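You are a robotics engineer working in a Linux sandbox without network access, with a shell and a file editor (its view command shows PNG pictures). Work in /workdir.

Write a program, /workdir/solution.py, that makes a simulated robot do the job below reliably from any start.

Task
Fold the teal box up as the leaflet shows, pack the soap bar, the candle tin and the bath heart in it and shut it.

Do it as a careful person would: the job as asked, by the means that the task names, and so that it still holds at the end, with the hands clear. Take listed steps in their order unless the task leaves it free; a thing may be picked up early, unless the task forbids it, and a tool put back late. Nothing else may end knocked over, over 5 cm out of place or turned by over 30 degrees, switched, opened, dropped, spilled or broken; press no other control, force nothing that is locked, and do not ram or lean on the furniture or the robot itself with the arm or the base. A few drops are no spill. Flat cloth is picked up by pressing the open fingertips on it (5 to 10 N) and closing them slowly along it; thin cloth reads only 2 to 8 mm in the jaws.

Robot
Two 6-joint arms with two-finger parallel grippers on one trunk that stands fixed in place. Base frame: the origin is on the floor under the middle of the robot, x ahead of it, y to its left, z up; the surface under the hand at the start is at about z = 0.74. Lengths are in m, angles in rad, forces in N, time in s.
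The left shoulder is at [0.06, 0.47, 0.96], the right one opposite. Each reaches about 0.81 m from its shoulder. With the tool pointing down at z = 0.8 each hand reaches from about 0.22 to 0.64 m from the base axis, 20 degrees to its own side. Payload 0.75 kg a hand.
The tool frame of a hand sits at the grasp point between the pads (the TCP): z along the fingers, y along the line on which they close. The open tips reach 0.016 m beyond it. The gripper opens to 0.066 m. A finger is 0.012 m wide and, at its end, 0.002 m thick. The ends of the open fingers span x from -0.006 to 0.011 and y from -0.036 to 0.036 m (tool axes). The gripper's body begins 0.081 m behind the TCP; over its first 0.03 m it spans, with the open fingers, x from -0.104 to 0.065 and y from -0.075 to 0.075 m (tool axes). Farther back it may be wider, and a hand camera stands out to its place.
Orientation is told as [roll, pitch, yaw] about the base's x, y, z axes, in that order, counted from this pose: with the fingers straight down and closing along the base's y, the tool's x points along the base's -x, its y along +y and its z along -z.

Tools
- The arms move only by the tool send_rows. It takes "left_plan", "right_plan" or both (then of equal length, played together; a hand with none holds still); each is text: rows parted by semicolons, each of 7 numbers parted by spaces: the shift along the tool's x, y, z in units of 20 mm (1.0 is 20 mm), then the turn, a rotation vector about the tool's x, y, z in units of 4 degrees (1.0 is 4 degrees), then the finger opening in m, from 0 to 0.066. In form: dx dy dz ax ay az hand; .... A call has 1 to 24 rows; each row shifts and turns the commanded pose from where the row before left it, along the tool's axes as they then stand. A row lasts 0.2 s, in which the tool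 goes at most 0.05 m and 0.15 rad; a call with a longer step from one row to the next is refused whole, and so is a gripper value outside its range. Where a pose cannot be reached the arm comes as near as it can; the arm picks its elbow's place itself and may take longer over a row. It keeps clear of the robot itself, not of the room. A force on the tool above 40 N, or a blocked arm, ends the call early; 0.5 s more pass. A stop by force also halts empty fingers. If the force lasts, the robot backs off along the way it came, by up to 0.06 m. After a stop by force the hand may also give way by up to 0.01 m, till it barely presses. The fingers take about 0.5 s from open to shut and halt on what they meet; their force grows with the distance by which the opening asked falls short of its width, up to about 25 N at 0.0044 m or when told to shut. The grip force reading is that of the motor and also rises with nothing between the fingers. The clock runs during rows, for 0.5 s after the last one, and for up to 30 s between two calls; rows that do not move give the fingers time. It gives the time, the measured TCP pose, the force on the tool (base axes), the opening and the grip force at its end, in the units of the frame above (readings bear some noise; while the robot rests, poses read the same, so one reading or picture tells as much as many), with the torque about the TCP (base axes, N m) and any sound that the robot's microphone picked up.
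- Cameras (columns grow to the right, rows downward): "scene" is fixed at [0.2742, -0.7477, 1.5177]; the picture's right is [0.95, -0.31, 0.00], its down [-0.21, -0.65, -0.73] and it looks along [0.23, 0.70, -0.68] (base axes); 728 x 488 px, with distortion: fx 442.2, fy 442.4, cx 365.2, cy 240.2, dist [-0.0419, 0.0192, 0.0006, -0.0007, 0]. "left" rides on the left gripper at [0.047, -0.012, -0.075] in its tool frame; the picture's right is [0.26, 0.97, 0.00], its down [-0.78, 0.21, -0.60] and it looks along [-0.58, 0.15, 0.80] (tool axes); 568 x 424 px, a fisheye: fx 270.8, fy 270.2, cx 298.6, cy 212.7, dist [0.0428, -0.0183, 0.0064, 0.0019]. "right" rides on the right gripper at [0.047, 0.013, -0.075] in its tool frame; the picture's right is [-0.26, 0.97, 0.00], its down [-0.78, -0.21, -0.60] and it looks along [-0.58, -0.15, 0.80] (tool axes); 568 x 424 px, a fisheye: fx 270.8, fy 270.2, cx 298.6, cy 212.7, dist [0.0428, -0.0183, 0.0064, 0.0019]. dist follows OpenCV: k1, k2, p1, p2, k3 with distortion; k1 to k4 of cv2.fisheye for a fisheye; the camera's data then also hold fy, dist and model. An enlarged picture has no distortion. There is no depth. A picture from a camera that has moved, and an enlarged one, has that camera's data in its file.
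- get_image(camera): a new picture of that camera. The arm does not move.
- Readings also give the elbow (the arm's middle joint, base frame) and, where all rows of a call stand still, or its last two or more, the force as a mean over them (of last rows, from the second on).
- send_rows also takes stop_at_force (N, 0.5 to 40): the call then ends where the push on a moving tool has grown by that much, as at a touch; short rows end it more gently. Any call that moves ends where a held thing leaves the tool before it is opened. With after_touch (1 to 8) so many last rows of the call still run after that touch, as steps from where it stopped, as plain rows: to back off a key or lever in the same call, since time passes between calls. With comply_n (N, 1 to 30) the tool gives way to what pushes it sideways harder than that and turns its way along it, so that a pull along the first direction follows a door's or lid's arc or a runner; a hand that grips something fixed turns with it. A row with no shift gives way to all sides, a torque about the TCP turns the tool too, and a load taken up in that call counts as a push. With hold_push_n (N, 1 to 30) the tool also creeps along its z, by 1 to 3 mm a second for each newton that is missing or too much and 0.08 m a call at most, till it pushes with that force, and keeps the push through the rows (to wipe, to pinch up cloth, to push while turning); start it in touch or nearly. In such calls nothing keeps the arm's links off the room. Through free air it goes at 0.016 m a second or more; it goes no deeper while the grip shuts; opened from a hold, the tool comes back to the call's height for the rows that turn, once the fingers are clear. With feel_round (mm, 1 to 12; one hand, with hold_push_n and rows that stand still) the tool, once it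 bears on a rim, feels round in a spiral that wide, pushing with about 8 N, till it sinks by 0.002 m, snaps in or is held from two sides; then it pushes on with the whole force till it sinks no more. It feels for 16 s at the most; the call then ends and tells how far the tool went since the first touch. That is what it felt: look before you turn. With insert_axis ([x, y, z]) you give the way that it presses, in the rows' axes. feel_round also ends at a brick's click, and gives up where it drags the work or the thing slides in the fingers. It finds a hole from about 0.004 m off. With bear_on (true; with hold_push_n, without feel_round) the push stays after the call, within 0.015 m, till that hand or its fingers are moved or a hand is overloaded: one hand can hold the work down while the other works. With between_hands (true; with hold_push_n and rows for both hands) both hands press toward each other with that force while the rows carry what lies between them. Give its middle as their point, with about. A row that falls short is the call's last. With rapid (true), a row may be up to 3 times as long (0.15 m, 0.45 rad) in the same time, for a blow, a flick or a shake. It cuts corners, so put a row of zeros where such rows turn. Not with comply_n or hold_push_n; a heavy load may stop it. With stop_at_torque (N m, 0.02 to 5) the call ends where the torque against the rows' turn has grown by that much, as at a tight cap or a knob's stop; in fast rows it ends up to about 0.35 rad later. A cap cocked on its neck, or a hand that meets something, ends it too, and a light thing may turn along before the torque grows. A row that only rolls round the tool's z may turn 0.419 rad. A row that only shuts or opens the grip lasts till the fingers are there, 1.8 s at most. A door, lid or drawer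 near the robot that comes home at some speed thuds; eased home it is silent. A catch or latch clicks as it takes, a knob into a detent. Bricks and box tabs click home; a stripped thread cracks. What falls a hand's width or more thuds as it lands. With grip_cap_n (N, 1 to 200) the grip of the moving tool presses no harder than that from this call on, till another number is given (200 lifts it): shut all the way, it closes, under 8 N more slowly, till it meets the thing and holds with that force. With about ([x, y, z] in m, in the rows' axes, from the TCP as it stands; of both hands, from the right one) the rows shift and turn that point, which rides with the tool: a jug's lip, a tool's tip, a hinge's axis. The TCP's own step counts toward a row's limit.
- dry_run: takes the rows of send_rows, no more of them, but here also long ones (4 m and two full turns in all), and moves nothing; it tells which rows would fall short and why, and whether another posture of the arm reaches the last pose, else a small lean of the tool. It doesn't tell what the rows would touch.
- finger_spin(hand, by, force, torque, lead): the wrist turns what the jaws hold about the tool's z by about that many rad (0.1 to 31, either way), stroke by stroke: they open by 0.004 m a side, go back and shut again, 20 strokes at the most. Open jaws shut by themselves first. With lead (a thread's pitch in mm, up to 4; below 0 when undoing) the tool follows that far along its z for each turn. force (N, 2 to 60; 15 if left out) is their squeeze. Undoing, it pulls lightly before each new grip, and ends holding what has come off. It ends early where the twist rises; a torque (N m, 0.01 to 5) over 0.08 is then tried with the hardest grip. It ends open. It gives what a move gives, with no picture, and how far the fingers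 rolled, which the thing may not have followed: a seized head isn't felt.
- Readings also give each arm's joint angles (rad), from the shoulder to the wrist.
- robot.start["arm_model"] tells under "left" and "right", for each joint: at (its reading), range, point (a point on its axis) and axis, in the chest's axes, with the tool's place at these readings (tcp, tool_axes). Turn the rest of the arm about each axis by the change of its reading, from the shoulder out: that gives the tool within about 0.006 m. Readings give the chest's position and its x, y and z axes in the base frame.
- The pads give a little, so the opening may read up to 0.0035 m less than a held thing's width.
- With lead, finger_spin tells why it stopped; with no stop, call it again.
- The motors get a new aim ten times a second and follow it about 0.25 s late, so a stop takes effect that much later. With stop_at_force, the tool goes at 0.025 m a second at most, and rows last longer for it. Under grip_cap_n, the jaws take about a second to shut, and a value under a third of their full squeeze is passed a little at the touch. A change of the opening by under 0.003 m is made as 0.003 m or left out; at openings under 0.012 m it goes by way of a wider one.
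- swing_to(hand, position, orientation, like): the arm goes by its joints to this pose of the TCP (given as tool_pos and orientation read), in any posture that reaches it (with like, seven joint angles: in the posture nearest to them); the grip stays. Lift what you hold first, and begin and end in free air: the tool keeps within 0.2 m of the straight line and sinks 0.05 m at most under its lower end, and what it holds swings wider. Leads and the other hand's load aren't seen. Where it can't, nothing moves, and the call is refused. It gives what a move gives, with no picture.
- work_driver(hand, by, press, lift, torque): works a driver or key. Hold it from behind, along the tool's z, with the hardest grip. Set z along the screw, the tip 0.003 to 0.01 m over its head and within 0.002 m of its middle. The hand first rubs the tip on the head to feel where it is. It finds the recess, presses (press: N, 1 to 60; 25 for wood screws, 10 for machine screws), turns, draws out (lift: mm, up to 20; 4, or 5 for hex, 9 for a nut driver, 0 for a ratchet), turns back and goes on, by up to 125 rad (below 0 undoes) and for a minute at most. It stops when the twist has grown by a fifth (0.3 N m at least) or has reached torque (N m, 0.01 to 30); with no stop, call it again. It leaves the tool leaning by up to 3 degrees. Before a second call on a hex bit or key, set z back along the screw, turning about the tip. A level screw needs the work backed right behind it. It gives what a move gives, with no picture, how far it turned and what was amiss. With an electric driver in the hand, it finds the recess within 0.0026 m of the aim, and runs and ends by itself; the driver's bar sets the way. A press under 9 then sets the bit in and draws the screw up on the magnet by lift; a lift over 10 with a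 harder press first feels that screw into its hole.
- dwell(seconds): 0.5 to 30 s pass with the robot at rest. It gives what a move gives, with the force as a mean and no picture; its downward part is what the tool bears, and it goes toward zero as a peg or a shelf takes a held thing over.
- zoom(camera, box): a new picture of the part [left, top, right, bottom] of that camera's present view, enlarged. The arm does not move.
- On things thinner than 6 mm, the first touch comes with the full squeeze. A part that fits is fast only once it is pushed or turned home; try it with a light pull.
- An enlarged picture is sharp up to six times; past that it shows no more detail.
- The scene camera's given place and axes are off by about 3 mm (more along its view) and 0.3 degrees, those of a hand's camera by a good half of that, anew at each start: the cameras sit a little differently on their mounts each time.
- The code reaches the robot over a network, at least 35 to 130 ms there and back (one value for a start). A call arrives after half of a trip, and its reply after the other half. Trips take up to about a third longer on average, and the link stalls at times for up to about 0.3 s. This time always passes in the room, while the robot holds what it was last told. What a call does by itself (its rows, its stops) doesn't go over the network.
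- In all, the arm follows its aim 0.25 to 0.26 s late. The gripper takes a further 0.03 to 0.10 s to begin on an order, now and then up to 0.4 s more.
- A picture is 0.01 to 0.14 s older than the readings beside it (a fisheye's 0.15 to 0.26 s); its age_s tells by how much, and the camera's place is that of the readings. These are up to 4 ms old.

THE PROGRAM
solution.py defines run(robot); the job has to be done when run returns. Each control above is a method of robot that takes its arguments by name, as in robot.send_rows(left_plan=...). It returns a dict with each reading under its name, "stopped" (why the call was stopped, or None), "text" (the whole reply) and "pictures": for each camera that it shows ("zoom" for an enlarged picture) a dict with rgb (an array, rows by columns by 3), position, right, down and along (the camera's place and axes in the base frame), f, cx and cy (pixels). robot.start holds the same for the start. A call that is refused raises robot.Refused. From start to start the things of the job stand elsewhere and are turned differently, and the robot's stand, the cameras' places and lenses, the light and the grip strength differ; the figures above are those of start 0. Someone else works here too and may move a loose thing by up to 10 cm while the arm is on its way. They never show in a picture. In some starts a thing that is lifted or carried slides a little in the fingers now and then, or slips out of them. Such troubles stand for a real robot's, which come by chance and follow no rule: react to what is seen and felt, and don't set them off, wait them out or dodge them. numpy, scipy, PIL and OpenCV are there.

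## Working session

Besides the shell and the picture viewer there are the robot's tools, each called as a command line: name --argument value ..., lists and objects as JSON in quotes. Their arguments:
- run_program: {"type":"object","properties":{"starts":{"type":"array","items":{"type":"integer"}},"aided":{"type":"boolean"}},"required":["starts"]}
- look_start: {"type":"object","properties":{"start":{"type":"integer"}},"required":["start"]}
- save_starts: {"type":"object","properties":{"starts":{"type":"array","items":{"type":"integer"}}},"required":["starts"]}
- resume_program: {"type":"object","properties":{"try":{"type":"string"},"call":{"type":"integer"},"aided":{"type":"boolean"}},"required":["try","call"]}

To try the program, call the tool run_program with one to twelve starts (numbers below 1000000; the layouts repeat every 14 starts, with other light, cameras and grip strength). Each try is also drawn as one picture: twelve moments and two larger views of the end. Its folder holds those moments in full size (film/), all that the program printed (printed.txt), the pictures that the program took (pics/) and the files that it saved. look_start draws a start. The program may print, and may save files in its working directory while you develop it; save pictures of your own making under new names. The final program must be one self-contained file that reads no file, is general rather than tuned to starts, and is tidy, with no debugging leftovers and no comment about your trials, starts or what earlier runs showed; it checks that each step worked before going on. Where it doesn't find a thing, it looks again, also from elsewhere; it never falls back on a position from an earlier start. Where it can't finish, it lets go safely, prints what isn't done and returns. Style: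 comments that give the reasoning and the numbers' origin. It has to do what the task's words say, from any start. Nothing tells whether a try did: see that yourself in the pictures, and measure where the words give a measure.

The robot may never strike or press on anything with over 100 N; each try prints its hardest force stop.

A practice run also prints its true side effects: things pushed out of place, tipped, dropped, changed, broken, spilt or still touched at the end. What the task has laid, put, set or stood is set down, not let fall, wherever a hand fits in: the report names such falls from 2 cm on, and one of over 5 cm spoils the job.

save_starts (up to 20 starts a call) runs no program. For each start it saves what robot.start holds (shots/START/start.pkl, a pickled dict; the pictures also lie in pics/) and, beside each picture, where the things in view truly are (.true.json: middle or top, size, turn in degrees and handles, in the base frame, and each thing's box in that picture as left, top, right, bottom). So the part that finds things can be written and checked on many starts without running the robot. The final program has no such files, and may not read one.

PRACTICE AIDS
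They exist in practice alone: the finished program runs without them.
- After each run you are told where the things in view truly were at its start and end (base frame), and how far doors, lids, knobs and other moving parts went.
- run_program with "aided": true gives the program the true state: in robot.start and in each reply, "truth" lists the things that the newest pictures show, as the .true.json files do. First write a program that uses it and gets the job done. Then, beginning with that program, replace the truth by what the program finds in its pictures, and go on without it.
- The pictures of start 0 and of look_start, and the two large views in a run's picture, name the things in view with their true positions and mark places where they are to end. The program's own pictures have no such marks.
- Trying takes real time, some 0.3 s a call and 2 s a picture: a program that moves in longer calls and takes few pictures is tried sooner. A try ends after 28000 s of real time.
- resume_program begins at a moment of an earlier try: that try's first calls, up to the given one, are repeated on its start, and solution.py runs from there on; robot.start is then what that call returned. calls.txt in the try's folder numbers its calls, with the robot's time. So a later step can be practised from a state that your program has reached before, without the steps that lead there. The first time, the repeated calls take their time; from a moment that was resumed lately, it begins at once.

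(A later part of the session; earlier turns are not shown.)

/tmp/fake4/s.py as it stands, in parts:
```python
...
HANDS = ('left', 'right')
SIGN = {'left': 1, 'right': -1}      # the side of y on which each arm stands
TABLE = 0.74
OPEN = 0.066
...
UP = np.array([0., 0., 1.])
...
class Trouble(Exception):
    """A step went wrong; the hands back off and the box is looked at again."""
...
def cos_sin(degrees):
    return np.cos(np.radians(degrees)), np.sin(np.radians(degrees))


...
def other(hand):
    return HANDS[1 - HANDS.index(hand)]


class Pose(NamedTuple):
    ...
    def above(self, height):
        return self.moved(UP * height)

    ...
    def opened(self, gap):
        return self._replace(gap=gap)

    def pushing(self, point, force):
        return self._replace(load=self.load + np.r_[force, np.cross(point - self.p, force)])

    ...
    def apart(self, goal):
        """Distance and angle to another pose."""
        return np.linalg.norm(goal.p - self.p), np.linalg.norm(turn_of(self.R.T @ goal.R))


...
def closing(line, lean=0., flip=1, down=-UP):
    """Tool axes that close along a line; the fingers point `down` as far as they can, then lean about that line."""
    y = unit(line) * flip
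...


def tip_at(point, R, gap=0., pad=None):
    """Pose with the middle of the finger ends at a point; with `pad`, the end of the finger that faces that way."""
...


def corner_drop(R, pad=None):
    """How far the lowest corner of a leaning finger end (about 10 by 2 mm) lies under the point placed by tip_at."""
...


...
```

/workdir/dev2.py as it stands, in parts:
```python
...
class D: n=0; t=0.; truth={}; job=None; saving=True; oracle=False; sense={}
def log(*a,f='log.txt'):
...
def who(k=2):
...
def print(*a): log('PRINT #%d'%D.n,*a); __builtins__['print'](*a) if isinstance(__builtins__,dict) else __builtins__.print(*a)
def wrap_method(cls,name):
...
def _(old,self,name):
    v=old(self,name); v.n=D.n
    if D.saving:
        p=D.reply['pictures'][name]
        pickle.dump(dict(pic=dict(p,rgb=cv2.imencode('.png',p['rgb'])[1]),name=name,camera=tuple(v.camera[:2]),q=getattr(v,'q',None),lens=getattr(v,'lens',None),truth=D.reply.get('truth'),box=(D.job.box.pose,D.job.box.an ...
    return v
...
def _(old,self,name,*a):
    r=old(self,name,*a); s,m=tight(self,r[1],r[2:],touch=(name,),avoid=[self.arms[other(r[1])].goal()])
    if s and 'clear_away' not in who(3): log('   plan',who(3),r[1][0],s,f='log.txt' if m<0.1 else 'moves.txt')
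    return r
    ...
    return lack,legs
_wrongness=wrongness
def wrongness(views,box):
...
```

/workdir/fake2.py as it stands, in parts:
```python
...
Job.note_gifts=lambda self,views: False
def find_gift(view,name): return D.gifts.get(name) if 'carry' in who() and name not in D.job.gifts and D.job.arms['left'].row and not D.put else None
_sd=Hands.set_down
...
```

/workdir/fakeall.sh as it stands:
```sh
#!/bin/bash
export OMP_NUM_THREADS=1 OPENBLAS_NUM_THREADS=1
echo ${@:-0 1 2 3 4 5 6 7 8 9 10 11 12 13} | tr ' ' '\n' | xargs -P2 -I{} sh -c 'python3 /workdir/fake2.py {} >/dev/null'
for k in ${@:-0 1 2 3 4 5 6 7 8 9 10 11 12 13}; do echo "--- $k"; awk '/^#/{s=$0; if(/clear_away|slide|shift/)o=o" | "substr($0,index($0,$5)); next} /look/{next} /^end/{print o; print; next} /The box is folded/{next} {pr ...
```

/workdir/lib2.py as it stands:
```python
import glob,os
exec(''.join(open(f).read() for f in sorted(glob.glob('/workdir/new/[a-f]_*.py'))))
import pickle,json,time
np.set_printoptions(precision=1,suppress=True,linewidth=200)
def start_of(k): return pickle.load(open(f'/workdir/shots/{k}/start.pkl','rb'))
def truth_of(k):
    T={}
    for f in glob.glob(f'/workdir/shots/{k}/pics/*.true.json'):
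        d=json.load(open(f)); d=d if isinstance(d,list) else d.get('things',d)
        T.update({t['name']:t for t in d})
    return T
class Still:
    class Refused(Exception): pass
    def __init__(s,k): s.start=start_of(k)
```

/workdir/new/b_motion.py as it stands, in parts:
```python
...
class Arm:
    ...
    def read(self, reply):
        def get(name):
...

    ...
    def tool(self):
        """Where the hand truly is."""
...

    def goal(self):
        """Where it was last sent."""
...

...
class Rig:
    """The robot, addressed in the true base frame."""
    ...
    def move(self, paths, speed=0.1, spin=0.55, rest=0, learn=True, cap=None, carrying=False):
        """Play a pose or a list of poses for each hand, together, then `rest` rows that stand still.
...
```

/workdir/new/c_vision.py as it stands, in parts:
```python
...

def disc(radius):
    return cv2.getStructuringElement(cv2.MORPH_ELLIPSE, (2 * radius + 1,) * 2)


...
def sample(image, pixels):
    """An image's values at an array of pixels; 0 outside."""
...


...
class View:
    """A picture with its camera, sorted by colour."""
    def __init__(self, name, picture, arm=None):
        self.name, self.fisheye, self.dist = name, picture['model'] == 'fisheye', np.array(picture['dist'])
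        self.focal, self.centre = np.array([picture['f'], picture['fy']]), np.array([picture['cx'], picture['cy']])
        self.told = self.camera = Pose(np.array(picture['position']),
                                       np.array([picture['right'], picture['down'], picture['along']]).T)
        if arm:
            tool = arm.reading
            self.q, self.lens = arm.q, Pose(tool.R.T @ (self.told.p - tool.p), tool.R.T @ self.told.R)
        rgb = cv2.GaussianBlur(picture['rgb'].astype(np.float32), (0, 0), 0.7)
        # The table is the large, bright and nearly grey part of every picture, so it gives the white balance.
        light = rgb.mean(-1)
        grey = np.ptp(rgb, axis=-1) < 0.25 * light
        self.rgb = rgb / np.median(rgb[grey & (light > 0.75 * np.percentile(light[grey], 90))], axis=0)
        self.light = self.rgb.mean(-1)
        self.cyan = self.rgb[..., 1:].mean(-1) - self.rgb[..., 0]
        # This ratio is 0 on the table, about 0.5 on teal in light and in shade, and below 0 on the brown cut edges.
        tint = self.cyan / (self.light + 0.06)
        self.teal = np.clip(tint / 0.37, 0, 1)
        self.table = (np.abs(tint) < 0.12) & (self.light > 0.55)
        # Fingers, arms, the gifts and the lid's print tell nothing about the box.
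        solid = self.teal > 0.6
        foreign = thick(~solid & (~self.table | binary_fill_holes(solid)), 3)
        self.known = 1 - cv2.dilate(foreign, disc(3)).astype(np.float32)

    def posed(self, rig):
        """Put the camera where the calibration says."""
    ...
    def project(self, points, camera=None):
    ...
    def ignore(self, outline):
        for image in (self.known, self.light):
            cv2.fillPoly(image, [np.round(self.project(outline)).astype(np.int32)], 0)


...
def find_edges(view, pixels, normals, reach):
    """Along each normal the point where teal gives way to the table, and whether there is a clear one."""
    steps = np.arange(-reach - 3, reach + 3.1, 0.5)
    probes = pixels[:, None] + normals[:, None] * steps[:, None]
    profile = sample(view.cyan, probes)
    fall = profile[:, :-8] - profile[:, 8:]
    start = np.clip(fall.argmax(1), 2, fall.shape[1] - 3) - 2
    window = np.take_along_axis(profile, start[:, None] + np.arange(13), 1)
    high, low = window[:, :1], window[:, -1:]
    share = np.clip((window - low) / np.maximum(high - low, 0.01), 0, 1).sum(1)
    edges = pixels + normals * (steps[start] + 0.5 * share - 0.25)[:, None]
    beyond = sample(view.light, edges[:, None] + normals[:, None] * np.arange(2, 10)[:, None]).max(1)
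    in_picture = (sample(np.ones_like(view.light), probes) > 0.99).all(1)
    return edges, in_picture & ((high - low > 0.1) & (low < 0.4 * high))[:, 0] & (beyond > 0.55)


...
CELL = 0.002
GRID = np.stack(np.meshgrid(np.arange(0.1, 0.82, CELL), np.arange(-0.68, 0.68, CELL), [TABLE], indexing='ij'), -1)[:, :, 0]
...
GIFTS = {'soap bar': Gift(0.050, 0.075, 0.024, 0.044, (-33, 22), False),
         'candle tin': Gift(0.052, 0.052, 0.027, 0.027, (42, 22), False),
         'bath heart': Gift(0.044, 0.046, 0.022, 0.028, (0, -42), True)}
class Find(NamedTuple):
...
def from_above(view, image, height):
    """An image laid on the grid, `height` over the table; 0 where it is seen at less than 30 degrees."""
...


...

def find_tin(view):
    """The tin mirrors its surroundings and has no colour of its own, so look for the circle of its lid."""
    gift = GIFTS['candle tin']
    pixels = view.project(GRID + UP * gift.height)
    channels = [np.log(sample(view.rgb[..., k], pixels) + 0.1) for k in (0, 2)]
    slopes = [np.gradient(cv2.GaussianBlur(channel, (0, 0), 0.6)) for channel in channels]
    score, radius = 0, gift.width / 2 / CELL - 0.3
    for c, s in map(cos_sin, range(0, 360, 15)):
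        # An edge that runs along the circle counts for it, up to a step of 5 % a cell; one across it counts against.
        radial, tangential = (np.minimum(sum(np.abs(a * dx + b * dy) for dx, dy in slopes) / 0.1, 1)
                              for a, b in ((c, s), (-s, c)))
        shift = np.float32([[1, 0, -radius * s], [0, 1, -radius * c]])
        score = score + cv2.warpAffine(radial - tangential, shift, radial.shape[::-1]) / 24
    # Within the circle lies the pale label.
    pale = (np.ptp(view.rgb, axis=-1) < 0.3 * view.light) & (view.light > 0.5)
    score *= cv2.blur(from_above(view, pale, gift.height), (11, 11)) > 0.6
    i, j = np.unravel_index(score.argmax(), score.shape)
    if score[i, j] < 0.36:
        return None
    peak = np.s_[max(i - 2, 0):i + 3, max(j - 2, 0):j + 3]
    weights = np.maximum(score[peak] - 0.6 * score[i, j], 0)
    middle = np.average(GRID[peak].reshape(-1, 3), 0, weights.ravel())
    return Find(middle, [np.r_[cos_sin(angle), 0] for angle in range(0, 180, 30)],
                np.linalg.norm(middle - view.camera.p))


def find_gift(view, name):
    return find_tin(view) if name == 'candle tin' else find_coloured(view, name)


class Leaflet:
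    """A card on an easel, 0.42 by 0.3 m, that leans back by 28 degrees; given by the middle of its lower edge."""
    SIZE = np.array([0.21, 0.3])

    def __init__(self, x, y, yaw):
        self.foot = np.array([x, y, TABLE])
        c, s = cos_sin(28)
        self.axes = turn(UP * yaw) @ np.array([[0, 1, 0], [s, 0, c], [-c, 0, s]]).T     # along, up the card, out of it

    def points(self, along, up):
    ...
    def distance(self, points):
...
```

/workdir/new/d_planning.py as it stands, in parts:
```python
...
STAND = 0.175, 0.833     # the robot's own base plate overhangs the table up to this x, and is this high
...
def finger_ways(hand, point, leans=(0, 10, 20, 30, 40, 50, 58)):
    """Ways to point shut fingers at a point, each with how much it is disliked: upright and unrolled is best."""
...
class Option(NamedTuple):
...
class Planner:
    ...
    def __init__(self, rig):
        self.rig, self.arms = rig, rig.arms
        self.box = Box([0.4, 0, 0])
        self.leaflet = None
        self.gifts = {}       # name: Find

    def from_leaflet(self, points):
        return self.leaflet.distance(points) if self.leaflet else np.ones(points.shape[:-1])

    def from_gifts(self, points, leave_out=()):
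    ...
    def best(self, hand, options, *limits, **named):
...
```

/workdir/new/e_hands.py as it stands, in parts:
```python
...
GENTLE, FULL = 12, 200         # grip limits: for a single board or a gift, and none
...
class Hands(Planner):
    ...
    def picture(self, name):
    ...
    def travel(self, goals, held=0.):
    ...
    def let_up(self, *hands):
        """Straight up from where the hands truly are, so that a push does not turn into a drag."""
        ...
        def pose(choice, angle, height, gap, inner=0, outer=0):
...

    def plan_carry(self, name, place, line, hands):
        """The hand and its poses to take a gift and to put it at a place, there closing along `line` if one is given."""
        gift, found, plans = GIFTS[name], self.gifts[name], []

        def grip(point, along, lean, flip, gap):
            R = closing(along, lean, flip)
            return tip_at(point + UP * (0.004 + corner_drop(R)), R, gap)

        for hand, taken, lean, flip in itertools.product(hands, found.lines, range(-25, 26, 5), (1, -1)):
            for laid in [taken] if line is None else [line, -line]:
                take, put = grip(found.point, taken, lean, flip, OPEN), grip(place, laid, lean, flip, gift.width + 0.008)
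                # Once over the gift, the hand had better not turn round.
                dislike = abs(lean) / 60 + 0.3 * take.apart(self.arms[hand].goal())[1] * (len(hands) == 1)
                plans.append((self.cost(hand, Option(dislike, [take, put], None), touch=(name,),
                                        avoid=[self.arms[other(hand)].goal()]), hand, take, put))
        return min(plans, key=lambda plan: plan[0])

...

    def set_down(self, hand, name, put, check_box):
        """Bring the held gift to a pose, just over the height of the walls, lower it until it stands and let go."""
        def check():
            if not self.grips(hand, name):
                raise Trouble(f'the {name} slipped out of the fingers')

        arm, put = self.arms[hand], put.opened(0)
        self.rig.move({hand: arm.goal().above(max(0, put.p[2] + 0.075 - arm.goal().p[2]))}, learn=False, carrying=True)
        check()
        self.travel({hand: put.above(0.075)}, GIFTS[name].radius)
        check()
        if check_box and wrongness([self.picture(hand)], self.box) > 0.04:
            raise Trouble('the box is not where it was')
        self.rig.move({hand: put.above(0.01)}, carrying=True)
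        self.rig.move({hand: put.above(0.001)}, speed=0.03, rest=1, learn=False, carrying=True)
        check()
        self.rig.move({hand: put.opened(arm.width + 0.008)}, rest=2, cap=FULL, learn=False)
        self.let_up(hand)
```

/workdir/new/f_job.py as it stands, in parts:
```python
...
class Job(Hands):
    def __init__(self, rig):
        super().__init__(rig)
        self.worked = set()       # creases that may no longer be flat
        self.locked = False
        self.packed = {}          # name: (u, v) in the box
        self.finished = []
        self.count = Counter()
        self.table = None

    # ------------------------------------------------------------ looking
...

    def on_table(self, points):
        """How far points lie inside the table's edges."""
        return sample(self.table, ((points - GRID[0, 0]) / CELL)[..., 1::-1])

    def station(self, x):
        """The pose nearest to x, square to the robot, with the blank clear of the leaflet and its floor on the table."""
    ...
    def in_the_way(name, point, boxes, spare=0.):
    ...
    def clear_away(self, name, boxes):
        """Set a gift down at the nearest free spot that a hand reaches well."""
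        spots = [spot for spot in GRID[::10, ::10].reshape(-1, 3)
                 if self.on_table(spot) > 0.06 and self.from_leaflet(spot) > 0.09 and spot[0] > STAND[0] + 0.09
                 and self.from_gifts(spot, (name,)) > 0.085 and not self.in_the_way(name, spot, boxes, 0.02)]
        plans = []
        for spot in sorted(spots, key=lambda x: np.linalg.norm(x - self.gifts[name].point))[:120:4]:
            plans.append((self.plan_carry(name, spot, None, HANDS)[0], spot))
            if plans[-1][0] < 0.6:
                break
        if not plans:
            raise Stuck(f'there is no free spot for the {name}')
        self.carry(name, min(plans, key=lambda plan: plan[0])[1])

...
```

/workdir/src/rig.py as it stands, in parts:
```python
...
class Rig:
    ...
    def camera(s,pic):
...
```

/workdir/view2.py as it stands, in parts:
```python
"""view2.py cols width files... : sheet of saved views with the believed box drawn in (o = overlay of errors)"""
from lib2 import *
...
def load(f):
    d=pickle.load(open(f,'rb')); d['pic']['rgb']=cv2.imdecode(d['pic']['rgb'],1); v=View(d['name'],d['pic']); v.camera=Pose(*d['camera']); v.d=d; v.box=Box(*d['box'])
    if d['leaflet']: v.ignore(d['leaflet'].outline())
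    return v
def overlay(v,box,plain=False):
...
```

View /workdir/pics/s.png

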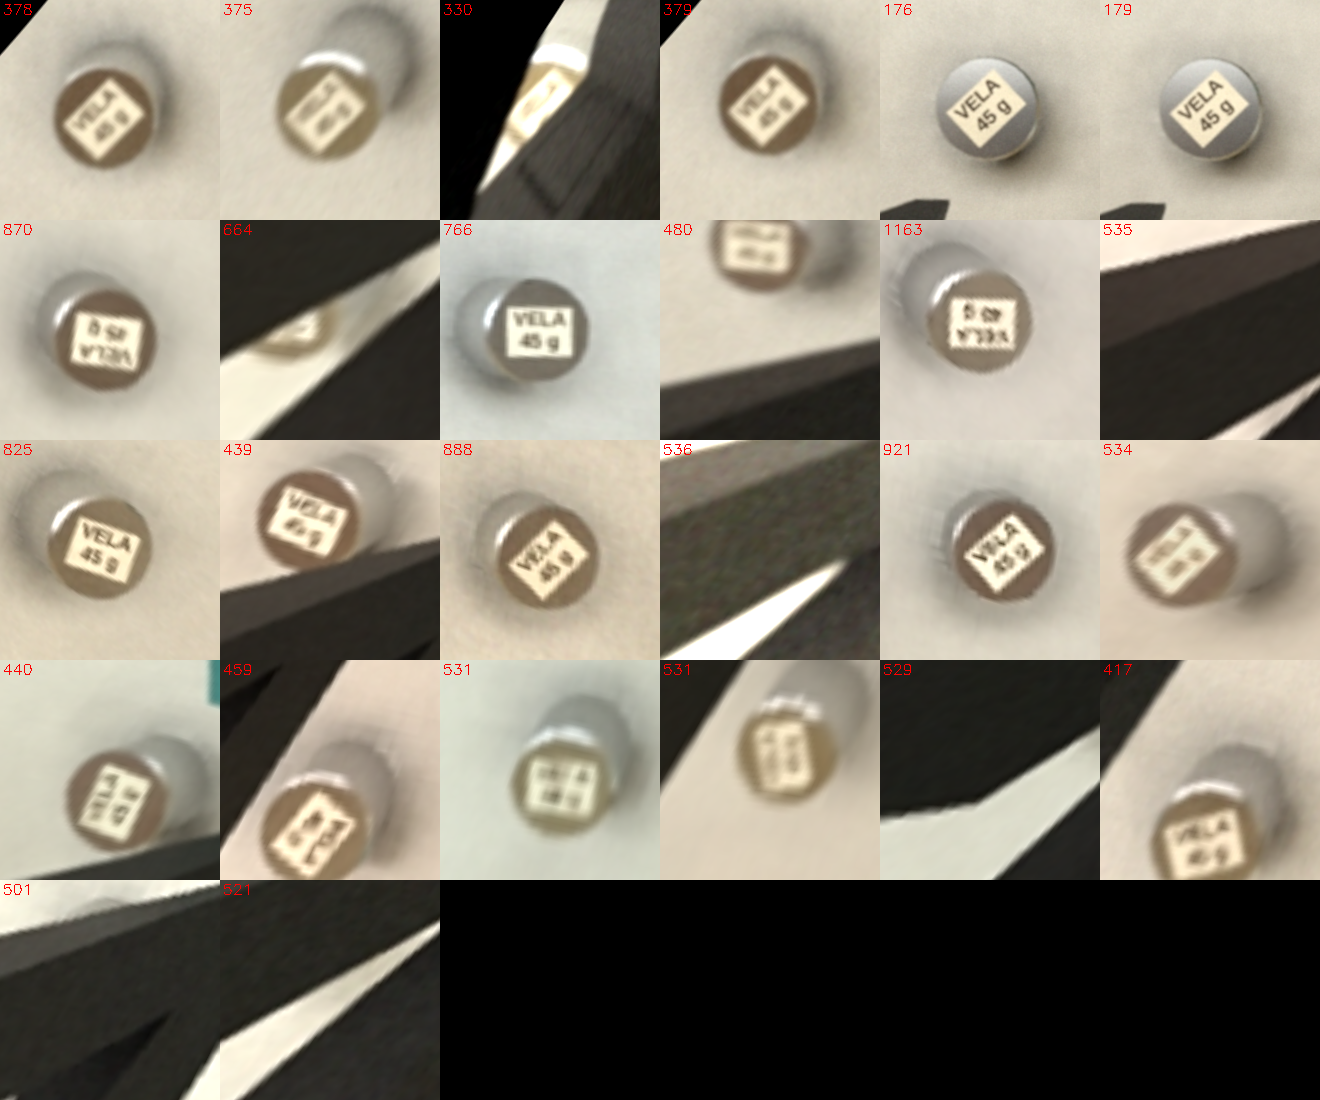

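```bash
cd /workdir && python3 - <<'EOF'
p='new/c_vision.py'; s=open(p).read()
a=s.index('def find_tin(view):'); b=s.index('def find_gift(view')
s=s[:a]+'''def find_tin(view):
    """The tin mirrors its surroundings and has no colour of its own: look for its pale label within a darker circle."""
    gift = GIFTS['candle tin']
    red, blue = (from_above(view, view.rgb[..., k] * view.open, gift.height) for k in (0, 2))
    plain = cv2.morphologyEx(np.minimum(red, 1.3).astype(np.float32), cv2.MORPH_CLOSE, disc(1))     # without the print
    x, y = np.mgrid[-12:13, -12:13] * CELL
    lid = (np.hypot(x, y) < 0.0235).astype(np.float32)
    mean, square = (cv2.filter2D(image, -1, lid / lid.sum()) for image in (plain, plain ** 2))
    match = 0
    for c, s in map(cos_sin, range(0, 180, 10)):
        inside = np.minimum(0.0165 - np.abs(x * c + y * s), 0.0125 - np.abs(y * c - x * s))     # it is 33 by 25 mm
        label = np.clip(inside / CELL + 0.5, 0, 1)
        label = (label - label[lid > 0].mean()) / label[lid > 0].std() * lid / lid.sum()
        match = np.maximum(match, cv2.filter2D(plain, -1, label) / np.sqrt(np.abs(square - mean ** 2) + 0.03 ** 2))
    slopes = [np.gradient(cv2.GaussianBlur(np.log(channel + 0.1), (0, 0), 0.6)) for channel in (red, blue)]
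    circle, radius = 0, gift.width / 2 / CELL - 0.3
    for c, s in map(cos_sin, range(0, 360, 15)):
        # An edge that runs along the circle counts for it, up to a step of 5 % a cell; one across it counts against.
        radial, tangential = (np.minimum(sum(np.abs(a * dx + b * dy) for dx, dy in slopes) / 0.1, 1)
                              for a, b in ((c, s), (-s, c)))
        shift = np.float32([[1, 0, -radius * s], [0, 1, -radius * c]])
        circle = circle + cv2.warpAffine(radial - tangential, shift, radial.shape[::-1]) / 24
    pale = (np.ptp(view.rgb, axis=-1) < 0.3 * view.light) & (view.light > 0.5)
    score = (match + 0.5 * circle) * (cv2.blur(from_above(view, pale, gift.height), (11, 11)) > 0.5)
    i, j = np.unravel_index(score.argmax(), score.shape)
    DEBUG[:] = score, match, circle
    if score[i, j] < 0.8:
        return None
    peak = np.s_[max(i - 2, 0):i + 3, max(j - 2, 0):j + 3]
    weights = np.maximum(score[peak] - 0.7 * score[i, j], 0)
    middle = np.average(GRID[peak].reshape(-1, 3), 0, weights.ravel())
    return Find(middle, [np.r_[cos_sin(angle), 0] for angle in range(0, 180, 30)],
                np.linalg.norm(middle - view.camera.p))


DEBUG = []


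'''+s[b:]
s=s.replace("""        self.known = 1 - cv2.dilate(foreign, disc(3)).astype(np.float32)
""","""        self.known = 1 - cv2.dilate(foreign, disc(3)).astype(np.float32)
        self.open = np.ones_like(self.known)
""").replace("for image in (self.known, self.light):","for image in (self.known, self.open):")
open(p,'w').write(s)
EOF
cat > t8.py <<'EOF'
from view2 import *
def one(tag,v,T):
    f=find_tin(v); sc,m,c=DEBUG; t=T.get('candle tin'); s=''
    if t:
        d=np.linalg.norm(GRID[...,:2]-t['centre'][:2],axis=-1); near=d<0.015; k=np.argmax(sc*near); s='true %.2f (%.2f %.2f) rng %.0f'%(sc.ravel()[k],m.ravel()[k],c.ravel()[k],1000*np.linalg.norm(v.camera.p-t['centre']))
        if f: s+=' err %s'%((f.point[:2]-t['centre'][:2])*1000)
        sc=sc*(d>0.03)
    k=sc.argmax()
    if (t and 'true 0.00' not in s) or sc.max()>0.6: print(tag,s,'| false %.2f (%.2f %.2f)'%(sc.max(),m.ravel()[k],c.ravel()[k]),GRID.reshape(-1,3)[k,:2]*1000)
for f in sorted(glob.glob('runs/051_start4/v*.pkl'))[:62]:
    v=load(f); one(f[-10:-4],v,{t['name']:t for t in v.d['truth']})
for k in range(14):
    rig=Rig(Still(k)); st=rig.robot.start; T=truth_of(k)
    for n in ('scene',): one((k,n),View(n,st['pictures'][n],rig.arms.get(n)),T)
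EOF
time python3 t8.py
```

```text
0002_s true 1.24 (0.89 0.69) rng 883 err [ 1.2 -0. ] | false 0.70 (0.61 0.19) [270. 138.]
0003_l true 0.00 (0.00 0.00) rng 760 | false 0.80 (0.80 -0.00) [776.   2.]
0004_r true 1.27 (0.91 0.73) rng 378 err [ 4.4 -3.1] | false 0.83 (0.80 0.07) [772. -66.]
0006_l true 0.00 (0.00 0.00) rng 624 | false 0.68 (0.61 0.13) [ 208. -158.]
0007_r true 1.22 (0.86 0.72) rng 375 err [ 1.1 -2.4] | false 0.71 (0.67 0.08) [230.  88.]
0009_l true 0.00 (0.00 0.00) rng 616 | false 0.74 (0.75 -0.02) [228. -58.]
0010_r true 0.00 (0.00 0.00) rng 330 | false 0.67 (0.66 0.02) [226. -50.]
0012_l true 0.00 (0.00 0.00) rng 589 | false 0.64 (0.64 0.01) [486. 100.]
0015_l true 0.00 (0.00 0.00) rng 583 | false 0.68 (0.66 0.03) [486.  46.]
0016_r true 0.00 (0.00 0.00) rng 374 | false 0.72 (0.73 -0.02) [ 380. -408.]
0019_l true 0.00 (0.00 0.00) rng 585 | false 0.67 (0.58 0.18) [266. 164.]
0020_r true 0.00 (0.00 0.00) rng 254 | false 0.62 (0.57 0.09) [ 264. -168.]
0022_l true 0.00 (0.00 0.00) rng 608 | false 0.76 (0.75 0.02) [484.  36.]
0023_r true 0.00 (0.00 0.00) rng 335 | false 0.62 (0.58 0.07) [ 486. -150.]
0025_l true 0.00 (0.00 0.00) rng 760 | false 0.63 (0.51 0.23) [264. 180.]
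0026_r true 1.28 (0.92 0.72) rng 379 err [-2.2 -1.4] | false 0.75 (0.69 0.13) [276. 130.]
0028_l true 0.00 (0.00 0.00) rng 745 | false 0.75 (0.72 0.06) [186. 236.]
0042_l true 0.00 (0.00 0.00) rng 757 | false 0.61 (0.60 0.02) [508. 114.]
0043_r true 1.26 (0.91 0.69) rng 379 err [-2.3 -1. ] | false 0.71 (0.65 0.13) [278. 130.]
0046_r true 0.93 (0.71 0.45) rng 176 err [-1.7 -2. ] | false 0.74 (0.69 0.10) [ 338. -518.]
0056_r true 1.24 (0.90 0.68) rng 372 err [-2.8 -0.3] | false 0.74 (0.70 0.08) [278. 128.]
0058_l true 0.00 (0.00 0.00) rng 520 | false 0.64 (0.65 -0.03) [428. 180.]
0065_l true 0.00 (0.00 0.00) rng 758 | false 0.61 (0.58 0.06) [216. 102.]
0066_r true 1.26 (0.92 0.68) rng 381 err [-2.2 -0.9] | false 0.72 (0.68 0.07) [266. 146.]
0077_l true 0.00 (0.00 0.00) rng 758 | false 0.61 (0.55 0.12) [212.  86.]
0078_r true 1.28 (0.91 0.74) rng 385 err [-5.6 -0.4] | false 0.69 (0.69 -0.01) [266. 146.]
0081_r true 0.00 (0.00 0.00) rng 421 | false 0.64 (0.65 -0.02) [ 576. -124.]
0095_l true 0.00 (0.00 0.00) rng 759 | false 0.61 (0.59 0.03) [214. 100.]
0096_r true 1.26 (0.92 0.70) rng 381 err [-2.7 -0.6] | false 0.73 (0.69 0.08) [ 234. -156.]
0098_l true 0.00 (0.00 0.00) rng 542 | false 0.60 (0.59 0.02) [512. -14.]
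0105_l true 0.00 (0.00 0.00) rng 757 | false 0.64 (0.63 0.00) [466. -90.]
0106_r true 1.27 (0.92 0.69) rng 383 err [-2.3 -0.9] | false 0.65 (0.65 0.01) [ 290. -308.]
0108_r true 0.00 (0.00 0.00) rng 453 | false 0.72 (0.67 0.10) [ 458. -120.]
0117_l true 0.00 (0.00 0.00) rng 758 | false 0.66 (0.65 0.03) [470. -90.]
0118_r true 1.28 (0.91 0.74) rng 384 err [-3.1 -1.4] | false 0.66 (0.66 -0.00) [ 292. -306.]
0121_r true 0.00 (0.00 0.00) rng 495 | false 0.65 (0.61 0.08) [240.  50.]
0133_l true 0.00 (0.00 0.00) rng 760 | false 0.67 (0.67 -0.00) [ 274. -246.]
0134_r true 1.26 (0.90 0.72) rng 383 err [-3.1 -1. ] | false 0.72 (0.66 0.12) [288. -24.]
0137_r true 0.92 (0.70 0.45) rng 179 err [-1.5 -0.5] | false 0.73 (0.72 0.04) [ 338. -522.]
0145_l true 0.00 (0.00 0.00) rng 759 | false 0.64 (0.66 -0.05) [ 268. -240.]
0146_r true 1.26 (0.92 0.68) rng 382 err [-2.7 -0.7] | false 0.74 (0.68 0.13) [270. 140.]
0149_r true 0.92 (0.67 0.50) rng 181 err [-1.4 -2.2] | false 0.71 (0.71 0.00) [ 340. -524.]
0158_l true 0.00 (0.00 0.00) rng 757 | false 0.66 (0.67 -0.02) [ 272. -244.]
0159_r true 1.24 (0.90 0.69) rng 373 err [-3.  -0.5] | false 0.80 (0.79 0.03) [472. 146.]
0162_l true 0.00 (0.00 0.00) rng 467 | false 0.64 (0.65 -0.03) [330. -94.]
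0173_l true 0.00 (0.00 0.00) rng 761 | false 0.68 (0.70 -0.04) [ 272. -240.]
0174_r true 1.26 (0.91 0.71) rng 385 err [-3.1 -1.9] | false 0.69 (0.67 0.03) [278.  76.]
0177_l true 0.00 (0.00 0.00) rng 528 | false 0.73 (0.71 0.06) [514. 122.]
0188_l true 0.00 (0.00 0.00) rng 758 | false 0.63 (0.64 -0.03) [ 264. -240.]
0189_r true 1.25 (0.91 0.68) rng 388 err [-3.  -0.3] | false 0.74 (0.68 0.12) [266. 138.]
0192_r true 0.00 (0.00 0.00) rng 450 | false 0.75 (0.71 0.08) [ 526. -216.]
0197_l true 0.00 (0.00 0.00) rng 761 | false 0.62 (0.65 -0.05) [ 272. -234.]
0198_r true 1.23 (0.89 0.68) rng 382 err [-2.8 -0.6] | false 0.68 (0.63 0.10) [474. 152.]
0201_r true 0.00 (0.00 0.00) rng 447 | false 0.76 (0.74 0.05) [ 520. -178.]
0207_r true 1.25 (0.91 0.68) rng 386 err [-2.5 -0.8] | false 0.64 (0.64 -0.01) [472. 146.]
0210_r true 0.00 (0.00 0.00) rng 444 | false 0.74 (0.74 0.00) [ 524. -184.]
0215_l true 0.00 (0.00 0.00) rng 761 | false 0.66 (0.67 -0.02) [ 268. -236.]
(0, 'scene') true 1.26 (0.92 0.67) rng 870 err [ 5.2 -1.8] | false 0.76 (0.72 0.07) [284. 434.]
(1, 'scene') true 1.22 (0.92 0.61) rng 766 err [ 0.8 -5.5] | false 0.73 (0.70 0.07) [448. 292.]
(2, 'scene') true 1.23 (0.90 0.67) rng 1163 err [-3.7 -4. ] | false 0.90 (0.78 0.26) [498. 240.]
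(3, 'scene') true 1.25 (0.92 0.65) rng 825 err [-0.2 -3.7] | false 0.72 (0.65 0.15) [216. -86.]
(4, 'scene') true 1.21 (0.88 0.66) rng 888 err [ 4.8 -0.7] | false 0.84 (0.75 0.16) [406. 276.]
(5, 'scene') true 1.27 (0.90 0.74) rng 921 err [0.9 7.3] | false 0.76 (0.70 0.10) [818. 574.]
(6, 'scene') true 0.91 (0.63 0.55) rng 1700 err [ 0.3 17.5] | false 0.69 (0.70 -0.01) [472. 154.]
(7, 'scene') true 1.10 (0.82 0.56) rng 821 err [0.9 1.1] | false 0.75 (0.72 0.05) [384. 270.]
(8, 'scene') true 0.76 (0.66 0.19) rng 1203 | false 0.62 (0.55 0.14) [656. 216.]
(9, 'scene') true 1.29 (0.91 0.76) rng 1048 err [2.7 0.6] | false 0.84 (0.69 0.30) [382. 512.]
(10, 'scene') true 1.19 (0.89 0.59) rng 1342 err [3.1 0.2] | false 0.77 (0.71 0.11) [ 192. -522.]
(11, 'scene') true 1.24 (0.91 0.66) rng 895 err [-0.6  0.5] | false 0.65 (0.58 0.14) [616. 276.]
(12, 'scene') true 1.15 (0.86 0.60) rng 1731 err [ 4.9 -1. ] | false 0.82 (0.72 0.19) [ 818. -554.]
(13, 'scene') true 0.00 (0.00 0.00) rng 1460 | false 0.64 (0.64 -0.01) [ 390. -174.]
real	0m24.070s
user	0m24.091s
sys	0m1.466s
```

```bash
cd /workdir && python3 - <<'EOF'
p='new/c_vision.py'; s=open(p).read()
s=s.replace("""    score = (match + 0.5 * circle) * (cv2.blur(from_above(view, pale, gift.height), (11, 11)) > 0.5)
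    i, j = np.unravel_index(score.argmax(), score.shape)
    DEBUG[:] = score, match, circle
    if score[i, j] < 0.8:
        return None
""","""    score = match * circle * (cv2.blur(from_above(view, pale, gift.height), (11, 11)) > 0.5)
    if expected is not None:
        score *= 1 + (np.linalg.norm(GRID - expected, axis=-1) < 0.02)
    i, j = np.unravel_index(score.argmax(), score.shape)
    if score[i, j] < 0.28:     # the tin scores 0.3 from close by and 0.6 from afar, other things 0.2 at most
        return None
""").replace("DEBUG = []\n\n\n","").replace("def find_tin(view):","def find_tin(view, expected):")
s=s.replace("""def find_gift(view, name):
    return find_tin(view) if""","""def find_gift(view, name, expected=None):
    return find_tin(view, expected) if""")
open(p,'w').write(s)
EOF
cat > t9.py <<'EOF'
from view2 import *
ims=[]
for n,gap in ((46,.066),(192,.034),(58,0),(39,.0485),(177,.034),(42,.066)):
    v=load(glob.glob('runs/051_start4/v%04d_*.pkl'%n)[0]); im=overlay(v,v.box,True); lens=v.d['lens']
    for s in (1,-1):
        P=np.array([[-3,0,16],[10,0,16],[10,3,16],[-3,3,16],[-12,0,-45],[22,0,-62],[24,45,-55],[-12,45,-45],[22,32,-28],[-9,32,-28]])
        P=(P/1000+[0,gap/2,0])*[1,s,1]; Q=np.vstack([np.linspace(a,b,6) for a,b in itertools.combinations(P,2)])
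        cv2.polylines(im,[cv2.convexHull(np.round(v.project(Q,lens)).astype(np.int32))],True,(0,255,255))
    ims.append(im)
cv2.imwrite('pics/s.png',cv2.resize(np.vstack([np.hstack(ims[:3]),np.hstack(ims[3:])]),None,fx=.8,fy=.8,interpolation=cv2.INTER_AREA))
EOF
python3 t9.py
```

```text
(no output)
```

View /workdir/pics/s.png

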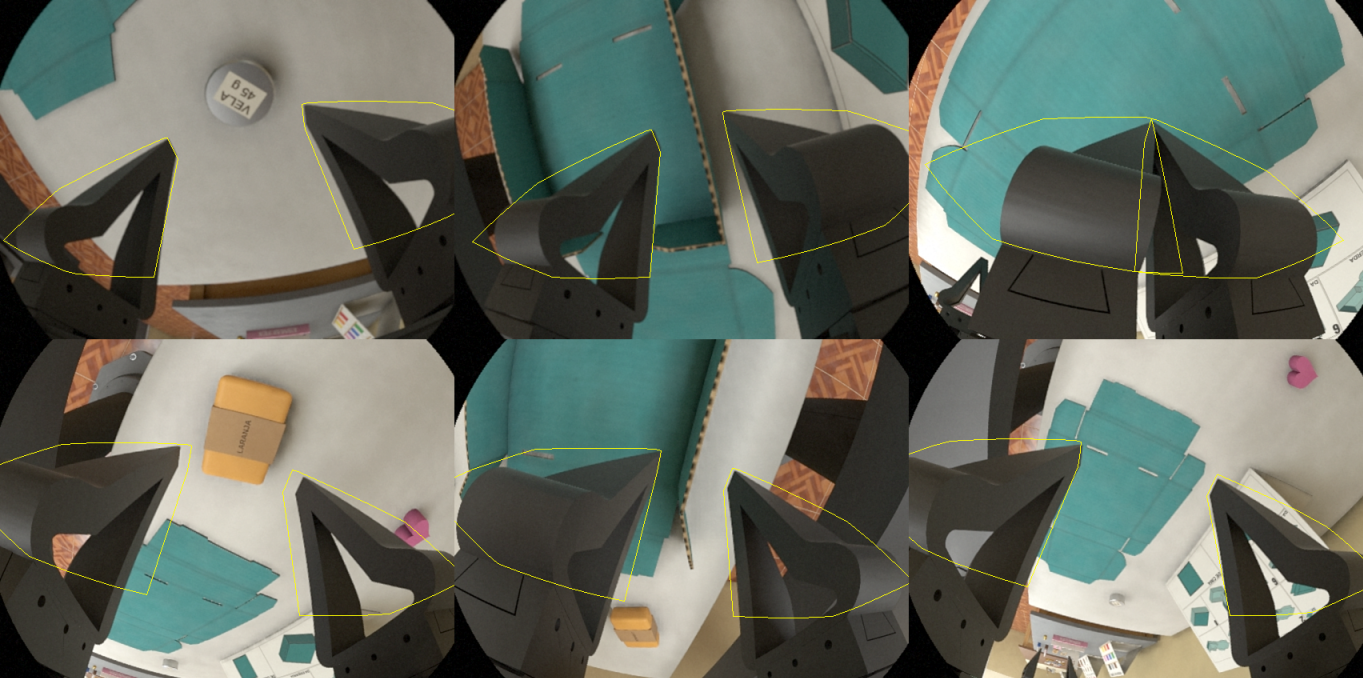

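```bash
cd /workdir && python3 - <<'EOF'
p='new/c_vision.py'; s=open(p).read()
s=s.replace("""        self.known = 1 - cv2.dilate(foreign, disc(3)).astype(np.float32)
        self.open = np.ones_like(self.known)
""","""        if arm:     # the glossy fingers can mirror the teal
            foreign |= self.fingers(arm.width) & (self.light < 0.4)
        self.known = 1 - cv2.dilate(foreign, disc(3)).astype(np.float32)
        self.open = np.ones_like(self.known)

    def fingers(self, gap):
        mask = np.zeros(self.light.shape, np.uint8)
        edges = np.vstack([np.linspace(a, b, 6) for a, b in itertools.combinations(FINGER_CORNERS, 2)])
        for side in (1, -1):
            pixels = self.project((edges + [0, gap / 2, 0]) * [1, side, 1], self.lens)
            cv2.fillConvexPoly(mask, cv2.convexHull(np.round(pixels).astype(np.int32)), 1)
        return mask
""")
s=s.replace("""def disc(radius):""","""# The outline of a shut finger in the tool's axes, as the hand's camera shows it.
FINGER_CORNERS = np.array([[-3, 0, 16], [10, 3, 16], [20, 28, -28], [-24, 0, -64], [-24, 45, -64], [22, 0, -78],
                           [22, 45, -78]]) / 1000


def disc(radius):""")
s=s.replace("""        for image in (self.known, self.open):""","""        for image in (self.known, self.open):""")
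s=s.replace("""    in_picture = (sample(np.ones_like(view.light), probes) > 0.99).all(1)""","""    in_picture = (sample(view.open, probes) > 0.99).all(1)""")
open(p,'w').write(s)

p='new/e_hands.py'; s=open(p).read()
a=s.index("    def plan_carry("); b=s.index("    def set_down(")
s=s[:a]+'''    def plan_carry(self, name, found, place, line, hands=HANDS):
        """Cost, hand and poses to take a gift and to put it at a place, there closing along `line` if one is given."""
        gift, plans = GIFTS[name], []

        def grip(point, along, lean, flip, gap):
            R = closing(along, lean, flip)
            return tip_at(point + UP * (0.004 + corner_drop(R)), R, gap)

        hands = [hand for hand in hands if found.point[1] * SIGN[hand] > -0.1] or hands
        for hand, taken, lean, flip in itertools.product(hands, found.lines, range(-24, 25, 8), (1, -1)):
            for laid in [taken] if line is None else [line, -line]:
                take, put = grip(found.point, taken, lean, flip, OPEN), grip(place, laid, lean, flip, gift.width + 0.008)
                # Once over the gift, the hand had better not turn round.
                dislike = abs(lean) / 60 + 0.3 * take.apart(self.arms[hand].goal())[1] * self.hovers(hand, found.point)
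                plans.append((self.cost(hand, Option(dislike, [take, put], None), touch=(name,),
                                        avoid=[self.arms[other(hand)].goal()]), hand, take, put))
        return min(plans, key=lambda plan: plan[0])

    def hovers(self, hand, point):
        return np.linalg.norm(self.arms[hand].goal().p - point) < 0.17

    def is_free(self, name, spot, room):
        """Whether a gift can stand at a spot with so much room to the other gifts, the box and the table's edge."""
        room += GIFTS[name].radius
        return min(self.from_gifts(spot, (name,)), self.box.distance(spot), self.on_table(spot),
                   self.from_leaflet(spot), spot[0] - STAND[0]) > room

    def sight(self, hand, name, pose):
        """Look at a gift from over a pose. Gives the view, and whether the gift lay where it was believed to."""
        self.travel({hand: pose.opened(OPEN).above(TABLE + 0.11 - pose.p[2])})
        view, believed = self.picture(hand), self.gifts.pop(name).point
        seen = find_gift(view, name, believed)
        if seen is None:
            raise Trouble(f'the {name} is not where it was')
        self.gifts[name] = seen
        return view, np.linalg.norm(seen.point - believed) < 0.015

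    def better_spot(self, name, place, line, cost):
        """A spot close by to which a gift can be slid, and from which it is much easier to carry; or None."""
        found = self.gifts[name]
        for far in (0.04, 0.07, 0.1):
            ways = [found.point + far * np.r_[cos_sin(angle), 0] for angle in range(0, 360, 30)]
            plans = [(self.plan_carry(name, found._replace(point=spot), place, line)[0], spot) for spot in ways
                     if self.is_free(name, spot, 0.004) and self.is_free(name, (spot + found.point) / 2, -0.015)]
            lowest, spot = min(plans, key=lambda plan: plan[0], default=(cost, None))
            if lowest < min(cost - 1, 1 + 20 * far):
                return spot
        return None

    def drag(self, name, spot):
        """Slide a gift with a fingertip on its top; shut fingers reach further than jaws that have to be square to it."""
        hand = 'left' if self.gifts[name].point[1] > 0 else 'right'

        def path(R):
            tops = np.linspace(self.gifts[name].point, spot, 4) + UP * (GIFTS[name].height + corner_drop(R))
            return [tip_at(top, R).pushing(top, -UP * 5) for top in tops]

        R = self.best(hand, [Option(dislike, path(R)[::3], R) for dislike, R in finger_ways(hand, spot)], touch=(name,))
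        if self.sight(hand, name, path(R)[0])[1]:
            self.rig.move({hand: path(R)[0].above(0.03)}, rest=2)
            self.rig.move({hand: path(R)[0].above(0.003)})
            self.rig.move({hand: path(R)[:1] + path(R)}, speed=0.04, rest=1)
            self.let_up(hand)
            self.gifts[name] = self.gifts[name]._replace(point=spot)

    def grips(self, hand, name):
        return self.arms[hand].width > 0.7 * GIFTS[name].width and self.arms[hand].squeeze > 3

    def carry(self, name, place, line=None):
        cost, hand, take, put = self.plan_carry(name, self.gifts[name], place, line)
        spot = self.better_spot(name, place, line, cost) if cost > 1.8 else None
        if spot is not None:
            return self.drag(name, spot)
        arm = self.arms[hand]
        for _ in range(4):
            view, still = self.sight(hand, name, take)
            if line is not None and wrongness([view], self.box) > 0.1:
                raise Trouble('the box is not where it was')
            cost, _, take, put = self.plan_carry(name, self.gifts[name], place, line, [hand])
            if still:
                break
        self.travel({hand: take.above(0.07)})
        self.rig.move({hand: take.above(0.033)})
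        # Only a little way at first, so that a finger that lands on the gift does not press hard.
        for height, allowed in ((GIFTS[name].height - 0.013, 0.005), (0, 0.008)):
            self.rig.move({hand: take.above(height)}, speed=0.06, learn=not height)
            if arm.tool().p[2] > take.p[2] + height + allowed:
                raise Trouble(f'a finger came down on the {name}')
        self.rig.move({hand: take.opened(0)}, rest=6, cap=GENTLE, learn=False)
        if not self.grips(hand, name):
            raise Trouble(f'the jaws missed the {name}')
        del self.gifts[name]
        try:
            self.set_down(hand, name, put, line is not None)
        except Trouble:
            if self.grips(hand, name):
                self.set_down(hand, name, take, False)
            raise
        # The picture has the last word, as a gift may have slid in the fingers.
        self.gifts[name] = find_gift(self.picture(hand), name, place) or Find(place, [put.R[:, 1]], 1.)

'''+s[b:]
s=s.replace("self.rig.move({hand: take.above(height)}, speed=0.06, learn=not height)","self.rig.move({hand: take.above(height)}, speed=0.06, learn=False)")
open(p,'w').write(s)

p='new/f_job.py'; s=open(p).read()
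s=s.replace('''    def on_table(self, points):
        """How far points lie inside the table's edges."""
        return sample(self.table, ((points - GRID[0, 0]) / CELL)[..., 1::-1])

''','').replace("        self.table = None\n","")
s=s.replace("""                 if self.on_table(spot) > 0.06 and self.from_leaflet(spot) > 0.09 and spot[0] > STAND[0] + 0.09
                 and self.from_gifts(spot, (name,)) > 0.085 and not self.in_the_way(name, spot, boxes, 0.02)]""","""                 if self.is_free(name, spot, 0.04) and not self.in_the_way(name, spot, boxes, 0.02)]""")
s=s.replace("self.plan_carry(name, spot, None, HANDS)[0]","self.plan_carry(name, self.gifts[name], spot, None)[0]")
open(p,'w').write(s)

p='new/d_planning.py'; s=open(p).read()
s=s.replace("""        self.leaflet = None
""","""        self.leaflet = self.table = None
""").replace("""    def from_leaflet(self, points):""","""    def on_table(self, points):
        \"\"\"How far points lie inside the table's edges.\"\"\"
        return sample(self.table, ((points - GRID[0, 0]) / CELL)[..., 1::-1])

    def from_leaflet(self, points):""")
open(p,'w').write(s)

p='dev2.py'; s=open(p).read()
s=s.replace("if s and 'clear_away' not in who(3):","if s and who(3).startswith('carry'):")
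s=s.replace("leaflet=D.job.leaflet,","leaflet=D.job.leaflet,width=self.arms[name].width if name!='scene' else 0,")
s=s.replace("_wrongness=wrongness","""@wrap_method(Hands,'drag')
def _(old,self,name,spot): log('   drag',name,self.gifts[name].point[:2]*1000,spot[:2]*1000); old(self,name,spot)
_wrongness=wrongness""")
open(p,'w').write(s)
p='fake2.py'; s=open(p).read()
s=s.replace("def find_gift(view,name): return D.gifts.get(name) if 'carry' in who() and name not in D.job.gifts and D.job.arms['left'].row and not D.put else None","def find_gift(view,name,e=None): return D.gifts.get(name) if 'sight' in who() else None")
open(p,'w').write(s)
p='view2.py'; s=open(p).read()
s=s.replace("v=View(d['name'],d['pic']);","v=View(d['name'],d['pic']); v.lens=d['lens']\n    if d['lens'] is not None: v.known*=1-cv2.dilate(v.fingers(d.get('width',OPEN))&(v.light<0.4),disc(3))\n   ")
open(p,'w').write(s)
EOF
./fakeall.sh 5 6 8 10 11 7 9| grep -v "pry.*box_at"; grep -h leaflet /tmp/fake5/log.txt
```

```text
--- 5
#1 fold the sideL clear_away soap bar >   plan carry:1650 l stand=-0.30
#1 fold the sideL clear_away soap bar >   drag soap bar [232. 289.] [318.6 339. ]
#23 fold the sideL slide [340.  15. 180.] >   plan slide:1216 r stand=-0.55
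#63 fold the sideR  >   plan pry:1263 r stand=-0.57
#74 fold the sideR  >   plan sweep:1302 r stand=-0.18
#97 fold the back earR  >   plan fold_ear:1349 l stand=0.10
#121 fold the front earR  >   plan fold_ear:1349 l stand=0.06
#143 roll the front wall fold_front >FAST left [288.9  89.8 792.9] [  2.8  -0.1  -2.2 -34.2  -3.5  35.8]
#143 roll the front wall fold_front >FAST left [286.2  92.5 782.3] [  2.7   1.6  -2.6 -43.1   2.1  44.5]
 | clear_away soap bar | clear_away candle tin | slide [340.  15. 180.] | slide [350.  15. 186.]
end #304 675 s {('fold the sideL', 'preparing'): 3}
--- 6
#235 pack the soap bar  >   plan carry:1650 l stand=-0.15
#235 pack the soap bar  >   plan carry:1659 l stand=-0.15
 | clear_away candle tin | clear_away bath heart | slide [350.  15. 180.] | slide [385.  15. 177.]
end #302 651 s {('fold the sideL', 'preparing'): 3}
--- 8
#1 fold the sideL clear_away soap bar >   plan carry:1650 l stretched_arm=-0.58 shoulder=-1.45
#1 fold the sideL clear_away soap bar >PRINT #1 Backing off: the left hand cannot reach its goal.
#3 fold the sideL clear_away soap bar >   plan carry:1650 l stretched_arm=-0.58 shoulder=-1.45
#3 fold the sideL clear_away soap bar >PRINT #3 Backing off: the left hand cannot reach its goal.
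#5 fold the sideL clear_away soap bar >   plan carry:1650 l stretched_arm=-0.58 shoulder=-1.45
#5 fold the sideL clear_away soap bar >PRINT #5 Backing off: the left hand cannot reach its goal.
#7 fold the sideL clear_away soap bar >   plan carry:1650 l stretched_arm=-0.58 shoulder=-1.45
#7 fold the sideL clear_away soap bar >PRINT #7 Backing off: the left hand cannot reach its goal.
#9 fold the sideL clear_away soap bar >   plan carry:1650 l stretched_arm=-0.58 shoulder=-1.45
#9 fold the sideL clear_away soap bar >PRINT #9 Backing off: the left hand cannot reach its goal.
#11 fold the sideL clear_away soap bar >   plan carry:1650 l stretched_arm=-0.58 shoulder=-1.45
#11 fold the sideL clear_away soap bar >PRINT #11 Backing off: the left hand cannot reach its goal.
#13 fold the sideL clear_away soap bar >   plan carry:1650 l stretched_arm=-0.58 shoulder=-1.45
#13 fold the sideL clear_away soap bar >PRINT #13 Backing off: the left hand cannot reach its goal.
#15 fold the sideL clear_away soap bar >   plan carry:1650 l stretched_arm=-0.58 shoulder=-1.45
#15 fold the sideL clear_away soap bar >PRINT #15 Backing off: the left hand cannot reach its goal.
#17 fold the sideL clear_away soap bar >   plan carry:1650 l stretched_arm=-0.58 shoulder=-1.45
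#17 fold the sideL clear_away soap bar >PRINT #17 Backing off: the left hand cannot reach its goal.
#19 fold the sideL clear_away soap bar >   plan carry:1650 l stretched_arm=-0.58 shoulder=-1.45
#19 fold the sideL clear_away soap bar >PRINT #19 Backing off: the left hand cannot reach its goal.
#19 fold the sideL clear_away soap bar >PRINT #21 Giving up: could not fold the sideL.
#19 fold the sideL clear_away soap bar >PRINT #23 Not done: fold the sideL, fold the sideR, fold the back earL, fold the back earR, fold the front earL, fold the front earR, roll the front wall, fold 
 | clear_away soap bar | clear_away soap bar | clear_away soap bar | clear_away soap bar | clear_away soap bar | clear_away soap bar | clear_away soap bar | clear_away soap bar | clear_away soap bar |
end #23 25 s {('fold the sideL', 'preparing'): 11}
--- 10
#268 pack the bath heart  >   plan carry:1650 l stretched_arm=0.00 shoulder=-0.69 gifts=0.19 box=0.14
#268 pack the bath heart  >   drag bath heart [655. 305.] [620.4 325. ]
 | clear_away soap bar | clear_away candle tin | slide [350.  15. 180.] | slide [385.  15. 180.]
end #310 675 s {('fold the sideL', 'preparing'): 3}
--- 11
#1 fold the sideR clear_away soap bar >   plan carry:1650 l stretched_arm=-0.78 shoulder=-1.44
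#1 fold the sideR clear_away soap bar >   plan carry:1659 l stretched_arm=-0.78 shoulder=-1.44
#1 fold the sideR clear_away soap bar >PRINT #14 Backing off: the left hand cannot reach its goal.
#66 fold the sideR find_gifts >PRINT #72 Giving up: could not fold the sideR.
#66 fold the sideR find_gifts >PRINT #74 Not done: fold the sideR, fold the sideL, fold the back earR, fold the back earL, fold the front earR, fold the front earL, roll the front wall, fold the wingL
 | clear_away soap bar
end #74 186 s {('fold the sideR', 'preparing'): 11}
--- 7
 | clear_away candle tin | slide [350.  15. 180.] | slide [385.  15. 180.]
end #291 641 s {}
--- 9
 | clear_away bath heart | slide [350.  15. 180.] | slide [385.  15. 180.]
end #284 623 s {}
```

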